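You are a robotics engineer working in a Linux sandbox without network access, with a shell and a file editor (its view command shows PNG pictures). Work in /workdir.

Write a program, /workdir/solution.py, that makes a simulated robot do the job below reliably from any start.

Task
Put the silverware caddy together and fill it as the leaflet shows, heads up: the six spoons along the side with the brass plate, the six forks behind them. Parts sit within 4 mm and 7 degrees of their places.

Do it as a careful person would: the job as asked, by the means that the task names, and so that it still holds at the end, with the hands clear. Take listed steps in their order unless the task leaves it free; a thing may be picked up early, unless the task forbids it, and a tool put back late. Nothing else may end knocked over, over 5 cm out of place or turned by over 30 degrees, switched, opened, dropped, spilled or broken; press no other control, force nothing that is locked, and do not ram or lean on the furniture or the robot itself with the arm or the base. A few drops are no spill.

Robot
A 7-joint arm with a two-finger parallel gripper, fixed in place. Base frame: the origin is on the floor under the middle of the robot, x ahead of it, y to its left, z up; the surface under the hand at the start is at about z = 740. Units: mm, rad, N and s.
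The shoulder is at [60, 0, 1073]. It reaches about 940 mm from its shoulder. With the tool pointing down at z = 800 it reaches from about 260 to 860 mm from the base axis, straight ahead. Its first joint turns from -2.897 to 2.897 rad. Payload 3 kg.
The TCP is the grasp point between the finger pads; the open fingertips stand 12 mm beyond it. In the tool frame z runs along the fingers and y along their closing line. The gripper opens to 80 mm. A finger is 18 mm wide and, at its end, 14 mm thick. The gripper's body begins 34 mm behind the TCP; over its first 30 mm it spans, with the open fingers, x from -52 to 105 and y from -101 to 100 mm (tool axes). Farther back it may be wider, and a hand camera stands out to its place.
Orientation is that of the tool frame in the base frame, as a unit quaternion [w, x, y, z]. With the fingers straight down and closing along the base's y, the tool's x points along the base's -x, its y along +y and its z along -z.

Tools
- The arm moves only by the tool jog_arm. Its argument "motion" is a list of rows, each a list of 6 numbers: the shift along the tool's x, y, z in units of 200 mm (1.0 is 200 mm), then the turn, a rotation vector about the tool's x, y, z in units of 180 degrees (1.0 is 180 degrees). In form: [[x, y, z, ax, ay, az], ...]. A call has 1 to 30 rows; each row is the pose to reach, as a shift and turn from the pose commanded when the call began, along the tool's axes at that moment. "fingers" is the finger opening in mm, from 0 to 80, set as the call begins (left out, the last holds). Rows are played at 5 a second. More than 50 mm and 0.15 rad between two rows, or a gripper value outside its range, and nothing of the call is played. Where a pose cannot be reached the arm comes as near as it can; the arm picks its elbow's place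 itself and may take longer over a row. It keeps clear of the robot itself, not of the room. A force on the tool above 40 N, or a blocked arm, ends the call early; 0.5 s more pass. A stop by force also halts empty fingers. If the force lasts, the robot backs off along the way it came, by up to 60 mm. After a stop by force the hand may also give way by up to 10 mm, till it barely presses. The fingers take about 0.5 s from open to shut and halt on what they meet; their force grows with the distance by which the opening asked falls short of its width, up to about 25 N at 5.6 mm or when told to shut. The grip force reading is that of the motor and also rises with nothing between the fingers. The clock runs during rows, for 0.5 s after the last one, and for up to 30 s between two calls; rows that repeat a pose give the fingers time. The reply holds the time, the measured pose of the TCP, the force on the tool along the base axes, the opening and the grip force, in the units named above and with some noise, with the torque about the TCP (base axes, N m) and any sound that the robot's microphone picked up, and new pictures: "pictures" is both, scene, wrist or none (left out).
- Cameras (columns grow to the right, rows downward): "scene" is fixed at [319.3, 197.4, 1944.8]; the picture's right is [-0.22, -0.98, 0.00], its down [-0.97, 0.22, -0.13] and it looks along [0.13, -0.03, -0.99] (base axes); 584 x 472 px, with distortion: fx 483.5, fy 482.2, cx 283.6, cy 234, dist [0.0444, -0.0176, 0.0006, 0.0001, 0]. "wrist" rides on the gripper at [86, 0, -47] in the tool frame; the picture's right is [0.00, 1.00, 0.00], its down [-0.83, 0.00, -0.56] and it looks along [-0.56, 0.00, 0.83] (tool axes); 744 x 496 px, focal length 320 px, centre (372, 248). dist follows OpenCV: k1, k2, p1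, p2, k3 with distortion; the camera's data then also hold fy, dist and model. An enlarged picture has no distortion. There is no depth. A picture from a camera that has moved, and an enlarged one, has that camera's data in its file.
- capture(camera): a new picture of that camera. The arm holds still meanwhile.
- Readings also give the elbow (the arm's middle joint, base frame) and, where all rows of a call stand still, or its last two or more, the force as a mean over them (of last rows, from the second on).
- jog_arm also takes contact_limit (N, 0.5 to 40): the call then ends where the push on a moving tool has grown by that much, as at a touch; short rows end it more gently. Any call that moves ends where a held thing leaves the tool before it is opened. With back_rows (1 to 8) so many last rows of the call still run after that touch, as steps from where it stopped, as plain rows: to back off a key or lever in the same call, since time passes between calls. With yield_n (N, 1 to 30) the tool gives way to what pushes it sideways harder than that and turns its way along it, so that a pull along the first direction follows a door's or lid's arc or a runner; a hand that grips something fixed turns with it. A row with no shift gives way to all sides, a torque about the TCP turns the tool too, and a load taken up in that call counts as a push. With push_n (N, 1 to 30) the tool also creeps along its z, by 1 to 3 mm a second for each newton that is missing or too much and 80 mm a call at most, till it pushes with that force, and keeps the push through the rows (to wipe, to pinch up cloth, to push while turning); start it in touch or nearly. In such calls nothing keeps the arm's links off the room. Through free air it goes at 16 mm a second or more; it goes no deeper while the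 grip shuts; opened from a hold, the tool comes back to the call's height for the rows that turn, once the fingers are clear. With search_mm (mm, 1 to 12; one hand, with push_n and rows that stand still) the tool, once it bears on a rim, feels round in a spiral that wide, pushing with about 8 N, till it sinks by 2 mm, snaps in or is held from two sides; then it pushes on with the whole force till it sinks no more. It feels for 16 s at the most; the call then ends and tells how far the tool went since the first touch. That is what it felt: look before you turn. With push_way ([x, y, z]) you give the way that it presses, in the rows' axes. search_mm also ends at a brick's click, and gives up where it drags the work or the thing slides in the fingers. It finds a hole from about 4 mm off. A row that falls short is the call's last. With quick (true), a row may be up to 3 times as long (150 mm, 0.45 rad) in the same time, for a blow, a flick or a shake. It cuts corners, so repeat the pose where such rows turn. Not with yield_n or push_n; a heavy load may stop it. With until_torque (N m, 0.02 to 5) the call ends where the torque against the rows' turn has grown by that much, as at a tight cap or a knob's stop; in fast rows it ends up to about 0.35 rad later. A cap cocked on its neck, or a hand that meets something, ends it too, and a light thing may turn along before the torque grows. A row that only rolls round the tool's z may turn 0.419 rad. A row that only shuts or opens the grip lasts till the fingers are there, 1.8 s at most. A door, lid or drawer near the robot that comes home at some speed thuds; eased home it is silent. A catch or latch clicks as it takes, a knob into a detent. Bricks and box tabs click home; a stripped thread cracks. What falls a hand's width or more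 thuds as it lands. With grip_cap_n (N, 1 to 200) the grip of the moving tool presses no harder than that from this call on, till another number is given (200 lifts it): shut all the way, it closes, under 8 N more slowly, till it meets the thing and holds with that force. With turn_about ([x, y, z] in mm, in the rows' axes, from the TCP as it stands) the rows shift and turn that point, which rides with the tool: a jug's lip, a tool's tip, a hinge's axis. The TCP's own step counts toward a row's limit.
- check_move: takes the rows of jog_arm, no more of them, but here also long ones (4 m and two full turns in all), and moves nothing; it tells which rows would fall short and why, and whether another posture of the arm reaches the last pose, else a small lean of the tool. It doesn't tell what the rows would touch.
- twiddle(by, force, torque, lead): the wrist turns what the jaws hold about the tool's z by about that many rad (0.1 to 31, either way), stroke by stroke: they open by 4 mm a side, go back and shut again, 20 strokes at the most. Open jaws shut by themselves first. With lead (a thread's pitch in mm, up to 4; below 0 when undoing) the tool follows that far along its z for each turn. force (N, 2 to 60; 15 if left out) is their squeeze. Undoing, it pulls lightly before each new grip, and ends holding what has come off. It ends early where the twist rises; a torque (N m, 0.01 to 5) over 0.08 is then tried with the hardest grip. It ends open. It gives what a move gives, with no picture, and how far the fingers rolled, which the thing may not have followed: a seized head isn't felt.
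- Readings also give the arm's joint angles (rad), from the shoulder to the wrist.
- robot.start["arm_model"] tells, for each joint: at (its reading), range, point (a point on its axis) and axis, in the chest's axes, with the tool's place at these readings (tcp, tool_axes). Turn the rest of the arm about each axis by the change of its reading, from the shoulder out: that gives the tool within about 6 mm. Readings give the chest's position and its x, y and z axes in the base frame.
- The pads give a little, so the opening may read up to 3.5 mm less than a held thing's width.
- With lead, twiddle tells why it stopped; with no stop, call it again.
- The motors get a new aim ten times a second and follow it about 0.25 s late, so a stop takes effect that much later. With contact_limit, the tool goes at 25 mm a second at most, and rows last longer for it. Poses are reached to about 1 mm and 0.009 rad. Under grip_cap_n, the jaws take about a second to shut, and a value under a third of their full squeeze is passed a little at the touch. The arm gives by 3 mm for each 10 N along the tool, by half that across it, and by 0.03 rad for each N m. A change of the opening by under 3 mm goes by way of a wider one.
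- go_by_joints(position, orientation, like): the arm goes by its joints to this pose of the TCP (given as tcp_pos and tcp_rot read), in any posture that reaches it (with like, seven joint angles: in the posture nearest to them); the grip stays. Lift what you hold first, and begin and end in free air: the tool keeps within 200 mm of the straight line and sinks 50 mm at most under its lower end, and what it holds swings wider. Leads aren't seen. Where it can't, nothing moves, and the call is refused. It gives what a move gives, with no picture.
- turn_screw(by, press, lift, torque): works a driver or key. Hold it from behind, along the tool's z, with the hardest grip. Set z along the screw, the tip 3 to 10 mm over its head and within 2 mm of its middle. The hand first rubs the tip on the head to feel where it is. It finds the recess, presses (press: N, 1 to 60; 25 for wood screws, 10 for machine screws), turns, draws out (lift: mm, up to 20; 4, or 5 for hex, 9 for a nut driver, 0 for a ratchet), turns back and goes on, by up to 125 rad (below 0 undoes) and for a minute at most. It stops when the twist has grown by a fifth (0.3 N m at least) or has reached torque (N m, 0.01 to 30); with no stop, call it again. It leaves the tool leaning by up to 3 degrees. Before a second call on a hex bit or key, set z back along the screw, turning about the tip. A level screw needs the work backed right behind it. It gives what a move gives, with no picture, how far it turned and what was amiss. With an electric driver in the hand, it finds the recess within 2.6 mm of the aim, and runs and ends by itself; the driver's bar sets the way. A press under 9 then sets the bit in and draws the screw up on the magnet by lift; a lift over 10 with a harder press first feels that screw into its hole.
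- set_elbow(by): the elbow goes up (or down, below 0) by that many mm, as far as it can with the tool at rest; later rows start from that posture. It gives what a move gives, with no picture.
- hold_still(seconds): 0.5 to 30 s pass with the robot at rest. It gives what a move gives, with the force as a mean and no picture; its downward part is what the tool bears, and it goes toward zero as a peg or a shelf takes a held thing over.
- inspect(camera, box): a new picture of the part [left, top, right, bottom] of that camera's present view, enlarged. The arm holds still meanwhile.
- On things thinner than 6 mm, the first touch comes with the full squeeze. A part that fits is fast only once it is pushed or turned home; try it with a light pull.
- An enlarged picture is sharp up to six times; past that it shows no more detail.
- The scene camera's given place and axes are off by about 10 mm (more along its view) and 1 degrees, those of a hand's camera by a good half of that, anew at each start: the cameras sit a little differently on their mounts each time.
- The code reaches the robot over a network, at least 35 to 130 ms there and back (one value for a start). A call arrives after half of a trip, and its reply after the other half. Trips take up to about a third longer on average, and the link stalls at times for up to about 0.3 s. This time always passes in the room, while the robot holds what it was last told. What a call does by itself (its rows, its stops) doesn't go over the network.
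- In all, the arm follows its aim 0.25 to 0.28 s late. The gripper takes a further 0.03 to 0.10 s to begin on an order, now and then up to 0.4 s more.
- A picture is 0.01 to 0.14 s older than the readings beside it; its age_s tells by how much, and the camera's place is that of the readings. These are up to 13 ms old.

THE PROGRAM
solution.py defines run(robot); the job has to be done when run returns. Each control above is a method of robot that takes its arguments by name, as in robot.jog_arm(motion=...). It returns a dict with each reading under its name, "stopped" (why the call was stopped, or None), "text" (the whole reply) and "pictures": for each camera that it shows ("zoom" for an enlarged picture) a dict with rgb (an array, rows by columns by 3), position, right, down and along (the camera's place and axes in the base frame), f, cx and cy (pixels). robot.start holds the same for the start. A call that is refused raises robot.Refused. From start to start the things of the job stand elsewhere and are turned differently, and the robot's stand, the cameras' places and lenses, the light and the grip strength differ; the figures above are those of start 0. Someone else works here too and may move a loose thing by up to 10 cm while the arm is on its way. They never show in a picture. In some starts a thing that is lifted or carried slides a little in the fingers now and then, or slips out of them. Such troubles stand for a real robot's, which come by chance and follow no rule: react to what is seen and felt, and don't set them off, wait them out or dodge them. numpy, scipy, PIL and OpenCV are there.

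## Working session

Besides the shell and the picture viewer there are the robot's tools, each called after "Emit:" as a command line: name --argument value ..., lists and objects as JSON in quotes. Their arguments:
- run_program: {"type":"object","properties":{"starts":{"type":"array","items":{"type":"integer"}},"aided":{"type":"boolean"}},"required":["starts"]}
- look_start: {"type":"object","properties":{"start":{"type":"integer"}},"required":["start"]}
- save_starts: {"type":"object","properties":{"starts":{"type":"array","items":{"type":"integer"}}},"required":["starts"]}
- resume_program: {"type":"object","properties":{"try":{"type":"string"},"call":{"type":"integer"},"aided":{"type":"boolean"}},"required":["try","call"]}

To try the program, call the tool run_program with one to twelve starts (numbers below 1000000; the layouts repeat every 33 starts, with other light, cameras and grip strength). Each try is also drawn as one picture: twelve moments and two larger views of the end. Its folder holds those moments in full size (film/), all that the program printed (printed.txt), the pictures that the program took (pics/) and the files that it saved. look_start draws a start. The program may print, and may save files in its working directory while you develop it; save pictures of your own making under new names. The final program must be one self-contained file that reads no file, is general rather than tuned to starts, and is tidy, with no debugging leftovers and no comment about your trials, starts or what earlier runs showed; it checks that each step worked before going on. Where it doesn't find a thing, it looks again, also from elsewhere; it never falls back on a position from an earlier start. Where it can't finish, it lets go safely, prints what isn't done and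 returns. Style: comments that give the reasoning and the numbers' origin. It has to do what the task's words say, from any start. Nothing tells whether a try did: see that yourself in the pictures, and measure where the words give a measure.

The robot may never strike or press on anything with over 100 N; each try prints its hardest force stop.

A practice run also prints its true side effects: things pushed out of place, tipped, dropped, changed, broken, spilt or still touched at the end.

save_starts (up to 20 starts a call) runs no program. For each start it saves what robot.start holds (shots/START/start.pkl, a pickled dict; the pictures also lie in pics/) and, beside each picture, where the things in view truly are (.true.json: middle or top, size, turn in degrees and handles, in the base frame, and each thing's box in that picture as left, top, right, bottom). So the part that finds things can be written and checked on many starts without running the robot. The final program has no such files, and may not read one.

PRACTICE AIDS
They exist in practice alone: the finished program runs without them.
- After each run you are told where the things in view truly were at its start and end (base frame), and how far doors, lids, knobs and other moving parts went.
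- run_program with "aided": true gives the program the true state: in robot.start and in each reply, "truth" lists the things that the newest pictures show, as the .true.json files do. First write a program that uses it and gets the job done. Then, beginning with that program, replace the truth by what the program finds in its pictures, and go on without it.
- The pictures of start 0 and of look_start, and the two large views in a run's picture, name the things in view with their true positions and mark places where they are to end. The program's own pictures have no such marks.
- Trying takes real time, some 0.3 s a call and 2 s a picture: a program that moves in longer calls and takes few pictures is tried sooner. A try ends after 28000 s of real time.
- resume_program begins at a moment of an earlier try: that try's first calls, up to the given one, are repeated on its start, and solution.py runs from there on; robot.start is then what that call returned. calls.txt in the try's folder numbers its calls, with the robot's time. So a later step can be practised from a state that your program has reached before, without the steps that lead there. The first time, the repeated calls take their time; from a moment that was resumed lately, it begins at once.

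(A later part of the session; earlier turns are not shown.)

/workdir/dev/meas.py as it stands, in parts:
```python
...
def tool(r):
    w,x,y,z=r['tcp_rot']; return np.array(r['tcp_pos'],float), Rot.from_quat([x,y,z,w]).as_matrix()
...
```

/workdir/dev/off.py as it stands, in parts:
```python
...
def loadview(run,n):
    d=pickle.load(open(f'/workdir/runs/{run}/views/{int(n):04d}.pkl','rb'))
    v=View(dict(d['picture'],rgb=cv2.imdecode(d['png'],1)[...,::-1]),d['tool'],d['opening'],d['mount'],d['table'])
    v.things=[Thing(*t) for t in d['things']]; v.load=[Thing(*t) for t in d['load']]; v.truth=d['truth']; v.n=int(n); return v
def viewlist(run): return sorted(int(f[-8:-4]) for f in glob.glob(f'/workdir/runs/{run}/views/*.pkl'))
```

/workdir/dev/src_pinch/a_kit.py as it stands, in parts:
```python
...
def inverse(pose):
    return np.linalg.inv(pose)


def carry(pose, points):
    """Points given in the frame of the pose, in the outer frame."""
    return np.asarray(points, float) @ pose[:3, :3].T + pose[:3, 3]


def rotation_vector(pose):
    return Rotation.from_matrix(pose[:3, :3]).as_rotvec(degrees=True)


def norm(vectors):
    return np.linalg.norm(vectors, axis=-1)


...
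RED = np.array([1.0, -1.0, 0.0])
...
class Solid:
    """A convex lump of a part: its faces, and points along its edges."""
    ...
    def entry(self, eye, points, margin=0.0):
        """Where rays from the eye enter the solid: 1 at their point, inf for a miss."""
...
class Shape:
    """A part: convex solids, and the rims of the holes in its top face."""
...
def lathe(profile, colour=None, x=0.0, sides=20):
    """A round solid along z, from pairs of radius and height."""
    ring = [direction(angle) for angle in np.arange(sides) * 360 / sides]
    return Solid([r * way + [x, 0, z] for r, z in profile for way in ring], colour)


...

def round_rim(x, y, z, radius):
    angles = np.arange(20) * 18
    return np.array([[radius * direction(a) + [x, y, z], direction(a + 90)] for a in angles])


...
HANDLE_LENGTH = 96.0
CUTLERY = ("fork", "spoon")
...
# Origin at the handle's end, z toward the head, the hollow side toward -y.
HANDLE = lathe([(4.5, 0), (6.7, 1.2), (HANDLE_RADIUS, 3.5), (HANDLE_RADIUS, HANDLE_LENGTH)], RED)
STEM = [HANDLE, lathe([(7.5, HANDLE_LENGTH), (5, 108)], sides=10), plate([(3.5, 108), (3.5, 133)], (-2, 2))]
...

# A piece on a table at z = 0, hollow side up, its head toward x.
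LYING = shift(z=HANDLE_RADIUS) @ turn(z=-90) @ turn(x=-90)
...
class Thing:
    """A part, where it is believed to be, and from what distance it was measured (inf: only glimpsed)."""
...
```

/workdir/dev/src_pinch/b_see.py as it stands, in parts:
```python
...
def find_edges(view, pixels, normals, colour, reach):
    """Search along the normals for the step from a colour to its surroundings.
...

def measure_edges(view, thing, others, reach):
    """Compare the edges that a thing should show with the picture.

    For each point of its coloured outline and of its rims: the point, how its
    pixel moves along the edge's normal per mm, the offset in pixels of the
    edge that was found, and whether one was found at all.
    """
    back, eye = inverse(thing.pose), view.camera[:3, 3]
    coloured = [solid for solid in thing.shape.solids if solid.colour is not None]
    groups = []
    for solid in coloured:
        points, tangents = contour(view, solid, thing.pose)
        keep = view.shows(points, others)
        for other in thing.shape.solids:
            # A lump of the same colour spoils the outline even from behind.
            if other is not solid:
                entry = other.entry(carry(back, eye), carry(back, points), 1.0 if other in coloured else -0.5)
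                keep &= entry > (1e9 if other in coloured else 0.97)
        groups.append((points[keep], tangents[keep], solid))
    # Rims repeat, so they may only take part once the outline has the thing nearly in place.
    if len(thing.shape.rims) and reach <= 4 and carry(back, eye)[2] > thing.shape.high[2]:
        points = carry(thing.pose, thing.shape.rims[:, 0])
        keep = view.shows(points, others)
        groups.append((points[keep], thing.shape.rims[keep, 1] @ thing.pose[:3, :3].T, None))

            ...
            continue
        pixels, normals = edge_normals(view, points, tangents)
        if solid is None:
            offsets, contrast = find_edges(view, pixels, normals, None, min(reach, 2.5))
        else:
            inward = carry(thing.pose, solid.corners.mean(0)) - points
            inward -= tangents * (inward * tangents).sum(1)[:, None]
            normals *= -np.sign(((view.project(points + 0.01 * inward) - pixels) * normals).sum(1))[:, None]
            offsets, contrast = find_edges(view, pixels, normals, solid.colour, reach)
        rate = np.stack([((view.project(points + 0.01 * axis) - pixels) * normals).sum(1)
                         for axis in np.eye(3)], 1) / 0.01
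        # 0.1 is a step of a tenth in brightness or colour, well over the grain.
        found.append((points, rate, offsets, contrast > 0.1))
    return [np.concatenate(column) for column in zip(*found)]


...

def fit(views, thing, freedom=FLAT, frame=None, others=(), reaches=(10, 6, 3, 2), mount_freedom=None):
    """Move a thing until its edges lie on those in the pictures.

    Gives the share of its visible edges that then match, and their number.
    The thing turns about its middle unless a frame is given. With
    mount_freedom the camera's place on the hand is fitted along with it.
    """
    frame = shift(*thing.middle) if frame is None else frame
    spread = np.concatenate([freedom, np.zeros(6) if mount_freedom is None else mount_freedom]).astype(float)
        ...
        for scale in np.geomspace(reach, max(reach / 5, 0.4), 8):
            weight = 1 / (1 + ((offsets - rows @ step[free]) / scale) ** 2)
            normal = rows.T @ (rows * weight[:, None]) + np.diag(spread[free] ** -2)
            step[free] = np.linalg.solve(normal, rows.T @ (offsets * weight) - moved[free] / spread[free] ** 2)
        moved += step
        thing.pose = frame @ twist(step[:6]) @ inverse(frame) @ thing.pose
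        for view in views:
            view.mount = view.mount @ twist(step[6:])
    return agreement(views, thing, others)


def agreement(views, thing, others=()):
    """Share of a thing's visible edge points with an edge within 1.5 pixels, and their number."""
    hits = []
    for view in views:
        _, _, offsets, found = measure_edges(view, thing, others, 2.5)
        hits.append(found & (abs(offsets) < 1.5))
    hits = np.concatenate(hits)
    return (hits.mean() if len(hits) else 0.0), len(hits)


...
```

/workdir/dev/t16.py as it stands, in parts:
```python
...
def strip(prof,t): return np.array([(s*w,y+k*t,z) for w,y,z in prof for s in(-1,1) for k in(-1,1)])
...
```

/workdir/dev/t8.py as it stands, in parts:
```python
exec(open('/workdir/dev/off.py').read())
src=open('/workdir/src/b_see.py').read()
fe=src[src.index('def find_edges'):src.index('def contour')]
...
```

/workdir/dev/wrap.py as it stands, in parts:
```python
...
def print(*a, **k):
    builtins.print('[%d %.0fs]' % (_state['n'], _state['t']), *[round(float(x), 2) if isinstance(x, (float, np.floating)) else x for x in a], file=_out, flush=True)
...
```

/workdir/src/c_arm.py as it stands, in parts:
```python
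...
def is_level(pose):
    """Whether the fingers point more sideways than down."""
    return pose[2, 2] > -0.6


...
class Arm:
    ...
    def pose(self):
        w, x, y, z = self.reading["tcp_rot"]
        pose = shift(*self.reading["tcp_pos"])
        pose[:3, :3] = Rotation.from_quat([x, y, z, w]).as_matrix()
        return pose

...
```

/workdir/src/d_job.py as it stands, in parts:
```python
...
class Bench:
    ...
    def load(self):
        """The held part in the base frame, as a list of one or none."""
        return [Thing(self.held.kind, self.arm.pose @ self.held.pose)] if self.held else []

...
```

```bash
cd /workdir; python3 - <<'E'
p='src/a_kit.py'; s=open(p).read()
a=s.index("HANDLE = lathe("); b=s.index("# A piece on a table at z = 0")
s=s[:a]+'''HANDLE = lathe([(4.5, 0), (6.8, 1.2), (7.4, 3.5), (7.4, HANDLE_LENGTH)], RED)
STEM = [HANDLE, lathe([(7.5, HANDLE_LENGTH), (7.5, 101.3), (6.1, 105.1), (3.9, 107.8)]),
        strip([(2.9, -0.6, 108), (2.9, -0.8, 133)])]
FORK = Shape(STEM + [strip([(4.1, -0.7, 132.5), (9, 0.7, 140.2), (11.7, 1.5, 146), (11.7, 1.7, 154.5)]),
                     strip([(11.7, 1.7, 154.5), (11.4, 0.5, 167)]),
                     strip([(11.4, 0.5, 167), (11.1, -1.9, 178), (10.6, -5, 190)])])
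SPOON = Shape(STEM + [Solid([(17.5 * size * x, y, 156.7 + 28.1 * size * z)
                             for size, y in ((1, -3.7), (1, -0.9), (0.7, 2), (0.35, 4.1))
                             for x, z, _ in map(direction, np.arange(7.5, 360, 15))])])

'''+s[b:]
s=s.replace('''def round_rim(''','''def strip(profile):
    """Sheet steel 1.8 mm thick, from triples of half width, y and height."""
    return Solid([(side * x, y + face, z) for x, y, z in profile for side in (-1, 1) for face in (-0.9, 0.9)])


def round_rim(''')
open(p,'w').write(s)

p='src/b_see.py'; s=open(p).read()
s=s.replace("def measure_edges(view, thing, others, reach):","def measure_edges(view, thing, others, reach, close=False):")
s=s.replace('''    edge that was found, and whether one was found at all.
    """''','''    edge that was found, and whether one was found at all. From close by, paint
    pales toward its outline but steel is clear, so any step on any lump counts.
    """''')
s=s.replace("if solid.colour is not None]\n    groups","if close or solid.colour is not None]\n    groups")
s=s.replace("entry = other.entry(carry(back, eye), carry(back, points), 1.0 if other in coloured else -0.5)","entry = other.entry(carry(back, eye), carry(back, points), 0.3 if close else 1.0 if other in coloured else -0.5)")
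s=s.replace("find_edges(view, pixels, normals, solid.colour, reach)","find_edges(view, pixels, normals, None if close else solid.colour, reach)")
s=s.replace("reaches=(10, 6, 3, 2), mount_freedom=None):","reaches=(10, 6, 3, 2), mount_freedom=None, close=False):")
s=s.replace("measure_edges(view, thing, others, reach)\n            parts","measure_edges(view, thing, others, reach, close)\n            parts")
s=s.replace("    return agreement(views, thing, others)\n","    return agreement(views, thing, others, close)\n")
s=s.replace("def agreement(views, thing, others=()):","def agreement(views, thing, others=(), close=False):")
s=s.replace("measure_edges(view, thing, others, 2.5)","measure_edges(view, thing, others, 2.5, close)")
open(p,'w').write(s)
E
cat > dev/t17.py <<'E'
exec(open('/workdir/dev/off.py').read())
def tr(v,k,p):
    t=v.truth or []; t=t['things'] if isinstance(t,dict) else t
    return [((v.tool[:3,:3].T@(np.array(x['centre'])-p)).round(0).tolist(),x['tilt']) for x in t if k in x['name'] and norm(np.array(x['centre'])-p)<25]
for run in sys.argv[2:]:
  for n in viewlist(run):
    v=loadview(run,n)
    if not v.load or v.load[0].kind[0] not in sys.argv[1]: continue
    o=[]; t0=time.time()
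    for close,reaches in ((False,(4,3,2)),(True,(4,3,2)),(True,(14,10,6,4,3,2))):
            t=Thing(v.load[0].kind,v.load[0].pose); sh,c=fit([v],t,(3,.6,3,2,5,.5),v.tool,v.things,reaches=reaches,close=close)
            ch=inverse(v.tool)@t.pose@inverse(v.load[0].pose)@v.tool
            o.append('%.2f/%3d %5.1f %5.1f %5.1f r%5.1f %5.1f'%(sh,c,*(v.tool[:3,:3].T@(t.pose-v.load[0].pose)[:3,3]),*rotation_vector(ch)[:2]))
    print(run[1:3]+run[9:],n,t.kind[0],'L' if is_level(v.tool) else 'V',' | '.join(o[1:] if t.kind in CUTLERY else o),tr(v,v.load[0].kind,v.load[0].middle))
E
python3 dev/t17.py fs 020_start1 021_start1 021_start11; python3 dev/t17.py e 021_start6 021_start1 021_start11 020_start11 020_start2
```

```text
201 78 f L 0.84/ 86   0.8  -0.2   3.2 r  0.5   1.4 | 0.83/ 87   0.8  -0.0   3.4 r  0.3   1.4 [([0.0, 0.0, 1.0], 2)]
201 83 f L 0.74/ 88   0.6  -1.9  -2.3 r  1.7  -0.7 | 0.72/ 87   1.1  -1.9  -2.5 r  1.2  -0.6 [([-0.0, 0.0, 1.0], 2)]
201 99 f L 0.86/ 85   0.2   0.3  -0.5 r  0.3  -0.3 | 0.87/ 85   0.2   0.3  -0.5 r  0.1  -0.3 [([-0.0, -1.0, 0.0], 0)]
201 114 f V 0.61/ 54   2.6   2.2  -2.4 r -0.8   0.7 | 0.61/ 56   2.3   2.5  -2.2 r -1.0   0.7 [([0.0, 1.0, -1.0], 1)]
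201 116 f V 0.90/110   0.0  -0.4  -0.8 r  0.5  -0.0 | 0.63/109  11.3   1.1  -3.4 r -0.5   5.4 [([-0.0, 0.0, -1.0], 1)]
201 134 f L 0.85/ 86   0.6  -0.2   6.9 r  0.5   3.0 | 0.87/ 86   0.7  -0.1   6.9 r  0.2   3.1 [([-0.0, -0.0, 2.0], 4)]
201 137 f L 0.81/ 84   0.7  -0.6   5.8 r  0.5   2.7 | 0.56/ 85   0.8  -0.6  -4.4 r  0.4  -0.9 [([-0.0, 0.0, 1.0], 4)]
201 153 f L 0.87/ 87  -1.5  -0.3  -0.4 r  0.5  -0.4 | 0.87/ 87  -1.5  -0.3  -0.4 r  0.5  -0.4 [([-2.0, -0.0, 1.0], 0)]
201 165 f V 0.56/ 57   0.6   1.3  -1.2 r -0.5   0.2 | 0.38/ 58  23.4   2.2  -4.4 r -0.6   8.6 [([-0.0, 1.0, -1.0], 1)]
201 167 f V 0.70/117  -0.0  -0.8  -0.9 r  0.2  -0.1 | 0.59/108   8.5  -0.1   0.4 r -0.1   4.0 [([0.0, 0.0, -1.0], 1)]
201 185 f L 0.88/ 85  -0.0   0.1  -0.6 r  0.6  -0.4 | 0.88/ 85  -0.0   0.1  -0.6 r  0.6  -0.4 [([-0.0, 0.0, 0.0], 0)]
201 200 f V 0.57/ 56   0.8   2.0  -2.1 r -0.7  -0.0 | 0.51/ 55   1.6   2.3  -2.2 r -0.9   0.4 [([-0.0, -0.0, -1.0], 1)]
201 202 f V 0.72/110  -0.4  -0.1  -0.7 r -0.0  -0.3 | 0.63/109   8.1  -0.3  -0.6 r  0.1   3.3 [([-0.0, 1.0, -1.0], 1)]
201 221 f L 0.87/ 85  -0.1   0.2  -0.5 r  0.2  -0.5 | 0.87/ 85  -0.1   0.2  -0.5 r  0.2  -0.5 [([0.0, 0.0, 0.0], 0)]
201 234 f V 0.47/ 55   1.9   0.2  -0.2 r -0.2   1.0 | 0.49/ 57   2.1   0.2  -0.5 r -0.2   0.9 [([0.0, 0.0, -1.0], 1)]
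201 236 f V 0.77/117   0.5   0.0  -1.9 r -0.1  -0.3 | 0.58/115   8.3   0.1  -1.2 r -0.1   2.9 [([-0.0, 1.0, -1.0], 1)]
201 254 f L 0.87/ 86   0.0  -0.0  -0.6 r  0.4  -0.5 | 0.87/ 86   0.0  -0.0  -0.6 r  0.4  -0.5 [([0.0, -0.0, 0.0], 0)]
201 265 f V 0.42/ 59  -0.8   2.2  -0.1 r -0.9  -0.3 | 0.53/ 59  -4.0   3.0   0.5 r -1.2  -1.7 [([-0.0, 1.0, -1.0], 0)]
201 267 f V 0.82/115   0.2  -0.1  -1.8 r -0.1  -0.6 | 0.60/111   7.7  -0.3  -2.6 r  0.1   3.5 [([-0.0, 0.0, -1.0], 1)]
201 282 f L 0.86/ 87  -0.5  -0.4  -0.4 r  0.5  -0.4 | 0.86/ 87  -0.5  -0.4  -0.4 r  0.5  -0.4 [([-1.0, 0.0, 0.0], 0)]
201 287 f L 0.85/ 87  -0.6  -0.3  -0.3 r  0.7  -0.4 | 0.79/ 87  -0.3  -1.2  -3.3 r  1.0  -1.4 [([-1.0, 0.0, 0.0], 0)]
201 304 f L 0.29/ 85   1.5  -0.6   0.3 r -0.1   0.6 | 0.86/ 85  -0.8  -0.2   8.0 r  0.9   3.3 [([-2.0, 0.0, 3.0], 4)]
201 307 f L 0.46/ 85  -0.8  -0.5   2.2 r  0.9   1.2 | 0.57/ 91  -0.8  -3.8  -2.2 r  4.2   0.1 [([-2.0, -0.0, 3.0], 4)]
211 90 s L 0.64/ 91   0.3   0.1   4.3 r -0.5   1.1 | 0.85/ 92   0.4   0.1   4.3 r  0.6   1.0 [([-0.0, 0.0, 3.0], 1)]
211 106 s V 0.81/126  -0.3  -3.7   1.0 r  1.4   1.3 | 0.64/126   6.8  -3.3  -2.4 r  1.1   3.9 [([-0.0, -1.0, -1.0], 2)]
211 124 s L 0.80/ 90   0.1  -0.0  -0.4 r  0.2  -0.2 | 0.80/ 90   0.1  -0.0  -0.4 r  0.2  -0.2 [([-0.0, 0.0, 0.0], 0)]
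211 138 s V 0.65/131   0.1  -4.3   2.2 r  1.4   0.3 | 0.55/132   6.3  -5.8  -0.4 r  1.8   1.7 [([0.0, -1.0, 2.0], 2)]
211 155 s L 0.74/ 91   0.4   0.4  -0.4 r -0.7  -0.3 | 0.79/ 91   0.2   0.3  -0.4 r -0.3  -0.3 [([0.0, -0.0, -0.0], 0)]
211 173 s V 0.79/132   0.3  -3.2   0.9 r  1.1   0.6 | 0.59/129   7.2  -4.8  -1.5 r  1.5   2.6 [([-0.0, -1.0, -1.0], 2)]
211 189 f L 0.86/ 86  -0.5  -0.3  -0.3 r  0.4  -0.4 | 0.87/ 86  -0.6  -0.3  -0.3 r  0.4  -0.4 [([-0.0, -0.0, 0.0], 1)]
211 205 f V 0.73/114   1.1  -1.7  -1.0 r  1.0   0.1 | 0.76/106   8.2  -1.3  -1.3 r  0.7   4.0 [([-0.0, -0.0, -1.0], 1)]
2111 80 s L 0.84/108  -0.8  -0.3  -0.5 r  0.3  -0.3 | 0.84/108  -0.8  -0.3  -0.5 r  0.3  -0.3 [([-1.0, 0.0, 1.0], 0)]
2111 96 s V 0.77/124  -0.9   4.5   2.0 r -1.7   0.0 | 0.56/129   8.6   3.0  -3.6 r -1.0   2.9 [([-2.0, 1.0, 2.0], 2)]
2111 114 s L 0.67/111  -0.6  -0.0   1.3 r  0.8   0.4 | 0.59/108  -1.2  -0.2   1.6 r  3.2   0.6 [([-2.0, 1.0, 2.0], 1)]
2111 129 s V 0.82/113  -0.8   5.7  -0.8 r -2.1  -0.4 | 0.48/ 96  57.2  -4.1 -28.0 r  2.4  25.6 [([-0.0, 2.0, -1.0], 2)]
2111 136 s V 0.79/105  -2.9   6.4  -2.2 r -2.3  -1.5 | 0.44/ 93  57.2  -4.2 -27.4 r  2.2  26.2 [([-1.0, 2.0, -2.0], 2)]
2111 160 s L 0.80/107  -0.2   0.1  -0.9 r  1.7  -0.4 | 0.84/108  -0.6   0.2  -0.8 r  0.2  -0.4 [([-0.0, 1.0, 1.0], 0)]
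2111 166 s L 0.15/ 92   1.4  -0.9   0.1 r  1.4  -0.1 | 0.33/ 72  -1.0  -0.6 -18.3 r  0.7  -6.7 [([-1.0, -0.0, 1.0], 13)]
216 19 e V 0.62/ 64   1.7  -0.0  -2.8 r -0.1   0.2 | 0.82/ 73   1.6   0.0  -0.9 r -0.0   1.3 | 0.82/ 73   1.6   0.0  -0.9 r -0.0   1.2 [([-0.0, -0.0, -1.0], 0)]
216 20 e V 0.70/ 63   1.4   0.0  -1.4 r -0.0   0.3 | 0.89/ 75   1.5   0.0  -1.1 r -0.1   0.6 | 0.91/ 75   1.5   0.1  -1.0 r -0.1   0.7 [([0.0, -0.0, -0.0], 0)]
216 33 e V 0.69/ 64   1.8   0.7  -1.6 r -0.4   0.3 | 0.83/ 77   0.9   0.7  -2.3 r -0.4  -0.1 | 0.83/ 77   0.9   0.7  -2.3 r -0.4  -0.2 [([-0.0, 1.0, -0.0], 0)]
216 34 e V 0.64/ 66   0.9   0.6  -2.6 r -0.3  -0.8 | 0.83/ 77   0.8   0.6  -1.9 r -0.3  -0.4 | 0.82/ 77   0.8   0.6  -2.1 r -0.3  -0.5 [([-0.0, 1.0, -1.0], 0)]
216 51 e V 0.70/ 64   1.6   0.1  -2.7 r -0.1  -0.3 | 0.85/ 75   1.6   0.1  -1.7 r -0.1   0.9 | 0.89/ 74   1.5   0.1  -1.8 r -0.1   0.4 [([0.0, 0.0, 0.0], 0)]
216 52 e V 0.77/ 64   1.6   0.1  -2.6 r -0.1  -0.3 | 0.86/ 78   1.5   0.0  -2.0 r -0.1   0.3 | 0.90/ 77   1.4   0.1  -1.2 r -0.2   0.1 [([0.0, 0.0, 0.0], 0)]
211 19 e V 0.85/ 65  -0.2  -0.8  -0.2 r  0.0  -0.6 | 0.91/ 67  -0.3  -0.8  -0.2 r  0.0  -0.6 | 0.91/ 67  -0.3  -0.8  -0.2 r  0.0  -0.6 [([-0.0, -0.0, 0.0], 0)]
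211 36 e V 0.86/ 66   0.4  -0.6   0.5 r -0.1  -0.9 | 0.86/ 71   0.3  -0.5   0.6 r -0.2  -1.0 | 0.87/ 71   0.3  -0.5   0.6 r -0.2  -0.9 [([1.0, 0.0, 0.0], 0)]
2111 21 e V 0.94/ 64   0.1   0.3  -1.0 r -0.2  -0.9 | 0.92/ 76  -0.0   0.2   0.2 r -0.1  -0.3 | 0.91/ 76   0.2   0.2  -0.6 r -0.2   0.1 [([-0.0, -0.0, 1.0], 0)]
2111 38 e V 0.94/ 62  -0.0   0.2   0.8 r  0.0   0.6 | 0.89/ 73   0.0   0.1   0.8 r  0.0   0.8 | 0.89/ 72   0.1   0.1   0.7 r  0.0   0.9 [([0.0, 0.0, 0.0], 0)]
2011 21 e V 0.94/ 66   0.6   0.7  -1.0 r -0.3  -0.8 | 0.90/ 78   0.4   0.7   0.5 r -0.3  -0.4 | 0.91/ 76   0.6   0.8  -0.1 r -0.3   0.1 [([0.0, 1.0, -0.0], 1)]
2011 36 e V 0.36/ 69  13.3   2.6  -3.2 r -1.3   7.5 | 0.54/ 74   0.5   1.5  -0.5 r -0.8   1.2 | 0.61/ 79   3.0   1.6  -4.9 r -0.5   2.0 []
202 20 e V 1.00/ 61   0.5   0.7  -0.1 r -0.4  -0.6 | 0.92/ 72   0.6   0.9  -0.1 r -0.4   0.0 | 0.92/ 72   0.6   0.8   0.0 r -0.4  -0.0 [([0.0, 1.0, 0.0], 0)]
202 32 e V 0.98/ 62   0.2   0.8  -0.1 r -0.3  -0.9 | 0.91/ 77   0.0   0.8   0.9 r -0.3  -0.6 | 0.93/ 74   0.2   0.8   0.2 r -0.3  -0.3 [([-0.0, -0.0, 0.0], 0)]
```

```bash
cd /workdir; ls; wc -l src/* dev/*.py dev/*.sh; cat src/a_kit.py
```

```text
dev
pics
runs
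shots
solution.py
src
start0
   294 src/a_kit.py
   416 src/b_see.py
   192 src/c_arm.py
   267 src/d_job.py
   137 src/e_hands.py
   178 src/f_job.py
    12 dev/e1.py
    18 dev/e10.py
     7 dev/e2.py
    14 dev/e3.py
    21 dev/e4.py
    17 dev/e5.py
    34 dev/e6.py
    53 dev/e7.py
    29 dev/e8.py
    25 dev/e9.py
    28 dev/lay.py
    14 dev/list.py
    22 dev/m2.py
    16 dev/m3.py
    94 dev/meas.py
    12 dev/mont.py
    34 dev/off.py
     7 dev/show.py
    30 dev/sim.py
    16 dev/t1.py
    20 dev/t10.py
     8 dev/t11.py
    16 dev/t12.py
     9 dev/t13.py
     7 dev/t14.py
    14 dev/t15.py
    51 dev/t16.py
    14 dev/t17.py
    10 dev/t2.py
    17 dev/t3.py
    38 dev/t4.py
    13 dev/t5.py
    16 dev/t6.py
     6 dev/t7.py
    24 dev/t8.py
    13 dev/t9.py
    55 dev/wrap.py
    12 dev/x1.py
    23 dev/x2.py
    31 dev/x3.py
    36 dev/x4.py
    43 dev/xlib.py
     6 dev/build.sh
  2469 total
"""Build the silverware caddy and fill it, in the order of the leaflet.

The hand camera is first calibrated on the caddy's base. Then the two ends go
into the slots, the two rails onto the pegs, the forks into the row away from
the brass plate and the spoons into the row beside it. A piece of cutlery lies
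flat but has to go in upright, so it is pinched lightly by the edges of its
head and raised with its handle's end resting on the table: it swings down
between the fingers and can be lowered into its hole from above.

Every part is looked for afresh before it is gripped, measured in the hand
before it is fitted, and looked at in its place afterwards.

Lengths are in mm. Poses are 4 x 4 matrices in the robot's base frame.
"""

import itertools

import cv2
import numpy as np
from scipy.ndimage import map_coordinates
from scipy.spatial import ConvexHull
from scipy.spatial.transform import Rotation

UP = np.array([0.0, 0.0, 1.0])


class Trouble(Exception):
    """A step did not go as planned; the message says what was seen or felt."""


# ---------------------------------------------------------------- poses

def shift(x=0.0, y=0.0, z=0.0):
    pose = np.eye(4)
    pose[:3, 3] = x, y, z
    return pose


def turn(x=0.0, y=0.0, z=0.0):
    """Rotation by a rotation vector in degrees."""
    pose = np.eye(4)
    pose[:3, :3] = Rotation.from_rotvec([x, y, z], degrees=True).as_matrix()
    return pose


def twist(six):
    """Pose from a shift in mm and a rotation vector in degrees."""
    return shift(*six[:3]) @ turn(*six[3:])


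def inverse(pose):
    return np.linalg.inv(pose)


def carry(pose, points):
    """Points given in the frame of the pose, in the outer frame."""
    return np.asarray(points, float) @ pose[:3, :3].T + pose[:3, 3]


def rotation_vector(pose):
    return Rotation.from_matrix(pose[:3, :3]).as_rotvec(degrees=True)


def norm(vectors):
    return np.linalg.norm(vectors, axis=-1)


def wrap(angle, period=360.0):
    return (angle + period / 2) % period - period / 2


def heading(vector):
    return np.degrees(np.arctan2(vector[1], vector[0]))


def direction(angle):
    return turn(z=angle)[:3, 0]


def angle_between(a, b):
    return np.degrees(np.arctan2(norm(np.cross(a, b)), np.dot(a, b)))


def placed_at(pose, point):
    """The same orientation at another point."""
    return shift(*(point - pose[:3, 3])) @ pose


# ---------------------------------------------------------------- the kit
# All sizes were measured on the parts in enlarged, rectified pictures.

# Weights on red, green and blue that make a surface stand out from its
# surroundings. They are used on differences across an edge, so that neither
# the brightness nor the colour cast of a camera matters.
RED = np.array([1.0, -1.0, 0.0])
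GREEN = np.array([-1.0, 1.0, 0.0])
WOOD = np.array([1.0, 0.0, -1.0])
DARK = np.array([-1.0, -1.0, -1.0]) / 3
PINE = np.array([GREEN, DARK / 3])      # either will do: at a glancing angle the green paint is just dark


class Solid:
    """A convex lump of a part: its faces, and points along its edges."""

    def __init__(self, corners, colour=None, spacing=3.0):
        corners = np.array(corners, float)
        hull = ConvexHull(corners)
        self.colour = colour
        self.corners = corners[hull.vertices]
        self.faces = np.unique(hull.equations.round(4), axis=0)
        rows = []
        for face, neighbours in enumerate(hull.neighbors):
            for k, other in enumerate(neighbours):
                first, second = hull.equations[[face, other], :3]
                if other < face or first @ second > 0.9999:
                    continue
                a, b = corners[np.delete(hull.simplices[face], k)]
                count = int(np.ceil(norm(b - a) / spacing))
                for part in (np.arange(count) + 0.5) / count:
                    rows.append([a + part * (b - a), (b - a) / norm(b - a), first, second])
        self.points, self.tangents, self.first, self.second = np.array(rows).transpose(1, 0, 2)

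    def entry(self, eye, points, margin=0.0):
        """Where rays from the eye enter the solid: 1 at their point, inf for a miss."""
        room = margin - (self.faces[:, :3] @ eye + self.faces[:, 3])
        rate = (points - eye) @ self.faces[:, :3].T
        crossing = room / np.where(abs(rate) < 1e-9, 1e-9, rate)
        enter = np.where(rate < 0, crossing, 0.0).max(1)
        leave = np.where(rate < 0, np.inf, crossing).min(1)
        return np.where(enter < leave, enter, np.inf)


class Shape:
    """A part: convex solids, and the rims of the holes in its top face."""

    def __init__(self, solids, rims=()):
        self.solids = solids
        self.corners = np.vstack([solid.corners for solid in solids])
        self.points = np.vstack([self.corners] + [solid.points for solid in solids])
        self.low, self.high = self.corners.min(0), self.corners.max(0)
        self.middle = (self.low + self.high) / 2
        self.rims = np.vstack(rims) if rims else np.zeros((0, 2, 3))


def block(xs, ys, zs, colour=None):
    return Solid(list(itertools.product(xs, ys, zs)), colour)


def lathe(profile, colour=None, x=0.0, sides=20):
    """A round solid along z, from pairs of radius and height."""
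    ring = [direction(angle) for angle in np.arange(sides) * 360 / sides]
    return Solid([r * way + [x, 0, z] for r, z in profile for way in ring], colour)


def plate(outline, faces, colour=None):
    """A flat solid, from pairs of half width and height, between two values of y."""
    return Solid([(side * x, y, z) for x, z in outline for side in (-1, 1) for y in faces], colour)


def strip(profile):
    """Sheet steel 1.8 mm thick, from triples of half width, y and height."""
    return Solid([(side * x, y + face, z) for x, y, z in profile for side in (-1, 1) for face in (-0.9, 0.9)])


def round_rim(x, y, z, radius):
    angles = np.arange(20) * 18
    return np.array([[radius * direction(a) + [x, y, z], direction(a + 90)] for a in angles])


def slot_rim(x):
    long = [[[x + side * 6.5, y, 0], [0, 1, 0]] for side in (-1, 1) for y in range(-15, 16, 3)]
    short = [[[x + dx, side * 18.5, 0], [1, 0, 0]] for side in (-1, 1) for dx in (-3, 0, 3)]
    return np.array(long + short, float)


HOLES_X = (-110.0, -66.0, -22.0, 22.0, 66.0, 110.0)   # along the base, 44 apart
ROW_Y = {"spoon": -34.0, "fork": 34.0}                # the brass plate is on the side of -y
SLOT_X = 147.0
BASE_HEIGHT = 26.0
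SOCKET_DEPTH = 12.0
TENON = 15.0
SHOULDER_HEIGHT = 52.0      # the rails rest on the ends this far over the base
PEG_TOP = 69.0
RAIL_THICKNESS = 12.0
HOLDER_HEIGHT = 21.0
HANDLE_RADIUS = 7.5
HANDLE_LENGTH = 96.0
CUTLERY = ("fork", "spoon")

# Each part's kind, x and y on the base, in the order of the leaflet.
PLACES = ([("end", x, 0.0) for x in (-SLOT_X, SLOT_X)] + [("rail", 0.0, ROW_Y[kind]) for kind in CUTLERY]
          + [(kind, x, ROW_Y[kind]) for kind in CUTLERY for x in HOLES_X])

# Origin in the middle of the top face.
BASE = Shape([block((-165, 165), (-62, 62), (-BASE_HEIGHT, 0), DARK)],
             [round_rim(x, y, 0, 9.25) for x in HOLES_X for y in ROW_Y.values()]
             + [slot_rim(-SLOT_X), slot_rim(SLOT_X)])

# Origin in the middle of the body's underside, x along its width.
END = Shape([plate([(55.7, 0), (55.7, 12), (48.5, SHOULDER_HEIGHT)], (-6, 6), PINE),
             plate([(17.3, SHOULDER_HEIGHT), (7.7, 73.5)], (-6, 6), PINE),
             plate([(13.8, 73.5), (5, 94.5)], (-6, 6), PINE),
             plate([(9.5, 94.5), (0.2, 119)], (-6, 6), PINE),
             block((-18, 18), (-6, 6), (-TENON, 0))]
            + [lathe([(4, SHOULDER_HEIGHT), (4, PEG_TOP)], x=y, sides=10) for y in ROW_Y.values()])

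# The wooden block that an end stands in at first, in the frame of that end.
HOLDER = Shape([block((-40, 40), (-31, 31), (-HOLDER_HEIGHT, 0))])

# Origin in the middle of the underside, x along its length.
RAIL = Shape([block((-160, 160), (-15, 15), (0, RAIL_THICKNESS), WOOD)],
             [round_rim(x, 0, RAIL_THICKNESS, 9.25) for x in HOLES_X]
             + [round_rim(x, 0, RAIL_THICKNESS, 5) for x in (-SLOT_X, SLOT_X)])

# Origin at the handle's end, z toward the head, the hollow side toward -y.
HANDLE = lathe([(4.5, 0), (6.8, 1.2), (7.4, 3.5), (7.4, HANDLE_LENGTH)], RED)
STEM = [HANDLE, lathe([(7.5, HANDLE_LENGTH), (7.5, 101.3), (6.1, 105.1), (3.9, 107.8)]),
        strip([(2.9, -0.6, 108), (2.9, -0.8, 133)])]
FORK = Shape(STEM + [strip([(4.1, -0.7, 132.5), (9, 0.7, 140.2), (11.7, 1.5, 146), (11.7, 1.7, 154.5)]),
                     strip([(11.7, 1.7, 154.5), (11.4, 0.5, 167)]),
                     strip([(11.4, 0.5, 167), (11.1, -1.9, 178), (10.6, -5, 190)])])
SPOON = Shape(STEM + [Solid([(17.5 * size * x, y, 156.7 + 28.1 * size * z)
                             for size, y in ((1, -3.7), (1, -0.9), (0.7, 2), (0.35, 4.1))
                             for x, z, _ in map(direction, np.arange(7.5, 360, 15))])])

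# A piece on a table at z = 0, hollow side up, its head toward x.
LYING = shift(z=HANDLE_RADIUS) @ turn(z=-90) @ turn(x=-90)

SHAPES = {"base": BASE, "end": END, "holder": HOLDER, "rail": RAIL, "fork": FORK, "spoon": SPOON}


def seat_of(place):
    """The pose, in the base's frame, of the part that belongs in a place."""
    kind, x, y = place
    if kind == "end":
        return shift(x, y) @ turn(z=90)
    return shift(x, y, SHOULDER_HEIGHT if kind == "rail" else -SOCKET_DEPTH)


class Thing:
    """A part, where it is believed to be, and from what distance it was measured (inf: only glimpsed)."""

    def __init__(self, kind, pose):
        self.kind, self.pose, self.distance = kind, pose, np.inf

    @property
    def shape(self):
        return SHAPES[self.kind]

    @property
    def middle(self):
        return carry(self.pose, self.shape.middle)

    @property
    def points(self):
        return carry(self.pose, self.shape.points)

    def overlaps(self, other):
        """Whether the two can only be one and the same thing, seen twice."""
        if self.kind in CUTLERY and other.kind in CUTLERY:
            apart = carry(inverse(self.pose), carry(other.pose, [0, 0, HANDLE_LENGTH / 2]))
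            return norm(apart[:2]) < 12 and abs(apart[2] - HANDLE_LENGTH / 2) < 80
        apart = abs(carry(inverse(self.pose), other.middle) - self.shape.middle)
        return self.kind == other.kind and apart[0] < 0.7 * self.shape.high[0] * 2 and norm(apart[1:]) < 25


FINGERTIP = 12.0        # beyond the TCP


def hand_boxes(opening):
    """The hand as boxes in the tool frame, each as its lowest and highest corner.

    Fingertips, body width and camera reach are the robot's data. The fingers
    thicken from 14 to 27 mm toward the body, which is 64 mm deep but for a
    narrow middle; both were read from pictures of the hand.
    """
    boxes = [[(-33, -101, -100), (33, 101, -34)],
             [(-52, -20, -100), (105, 20, -34)],
             [(-75, -75, -200), (75, 75, -100)]]
    inner = opening / 2
    for half, thick, top, tip in ((9, 14, -7, 12), (10, 20, -15, -7), (11, 27, -34, -15)):
        boxes += [[(-half, inner, top), (half, inner + thick, tip)],
                  [(-half, -inner - thick, top), (half, -inner, tip)]]
    return np.array(boxes, float)


def gap(boxes, pose, points):
    """Least distance of the points from boxes that ride on the pose; below 0 inside."""
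    local = carry(inverse(pose), points)
    local = local[norm(local) < 330]
    if not len(local):
        return np.inf
    outside = np.maximum(boxes[:, None, 0] - local, local - boxes[:, None, 1])
    return float((norm(np.maximum(outside, 0)) + np.minimum(outside.max(2), 0)).min())
```

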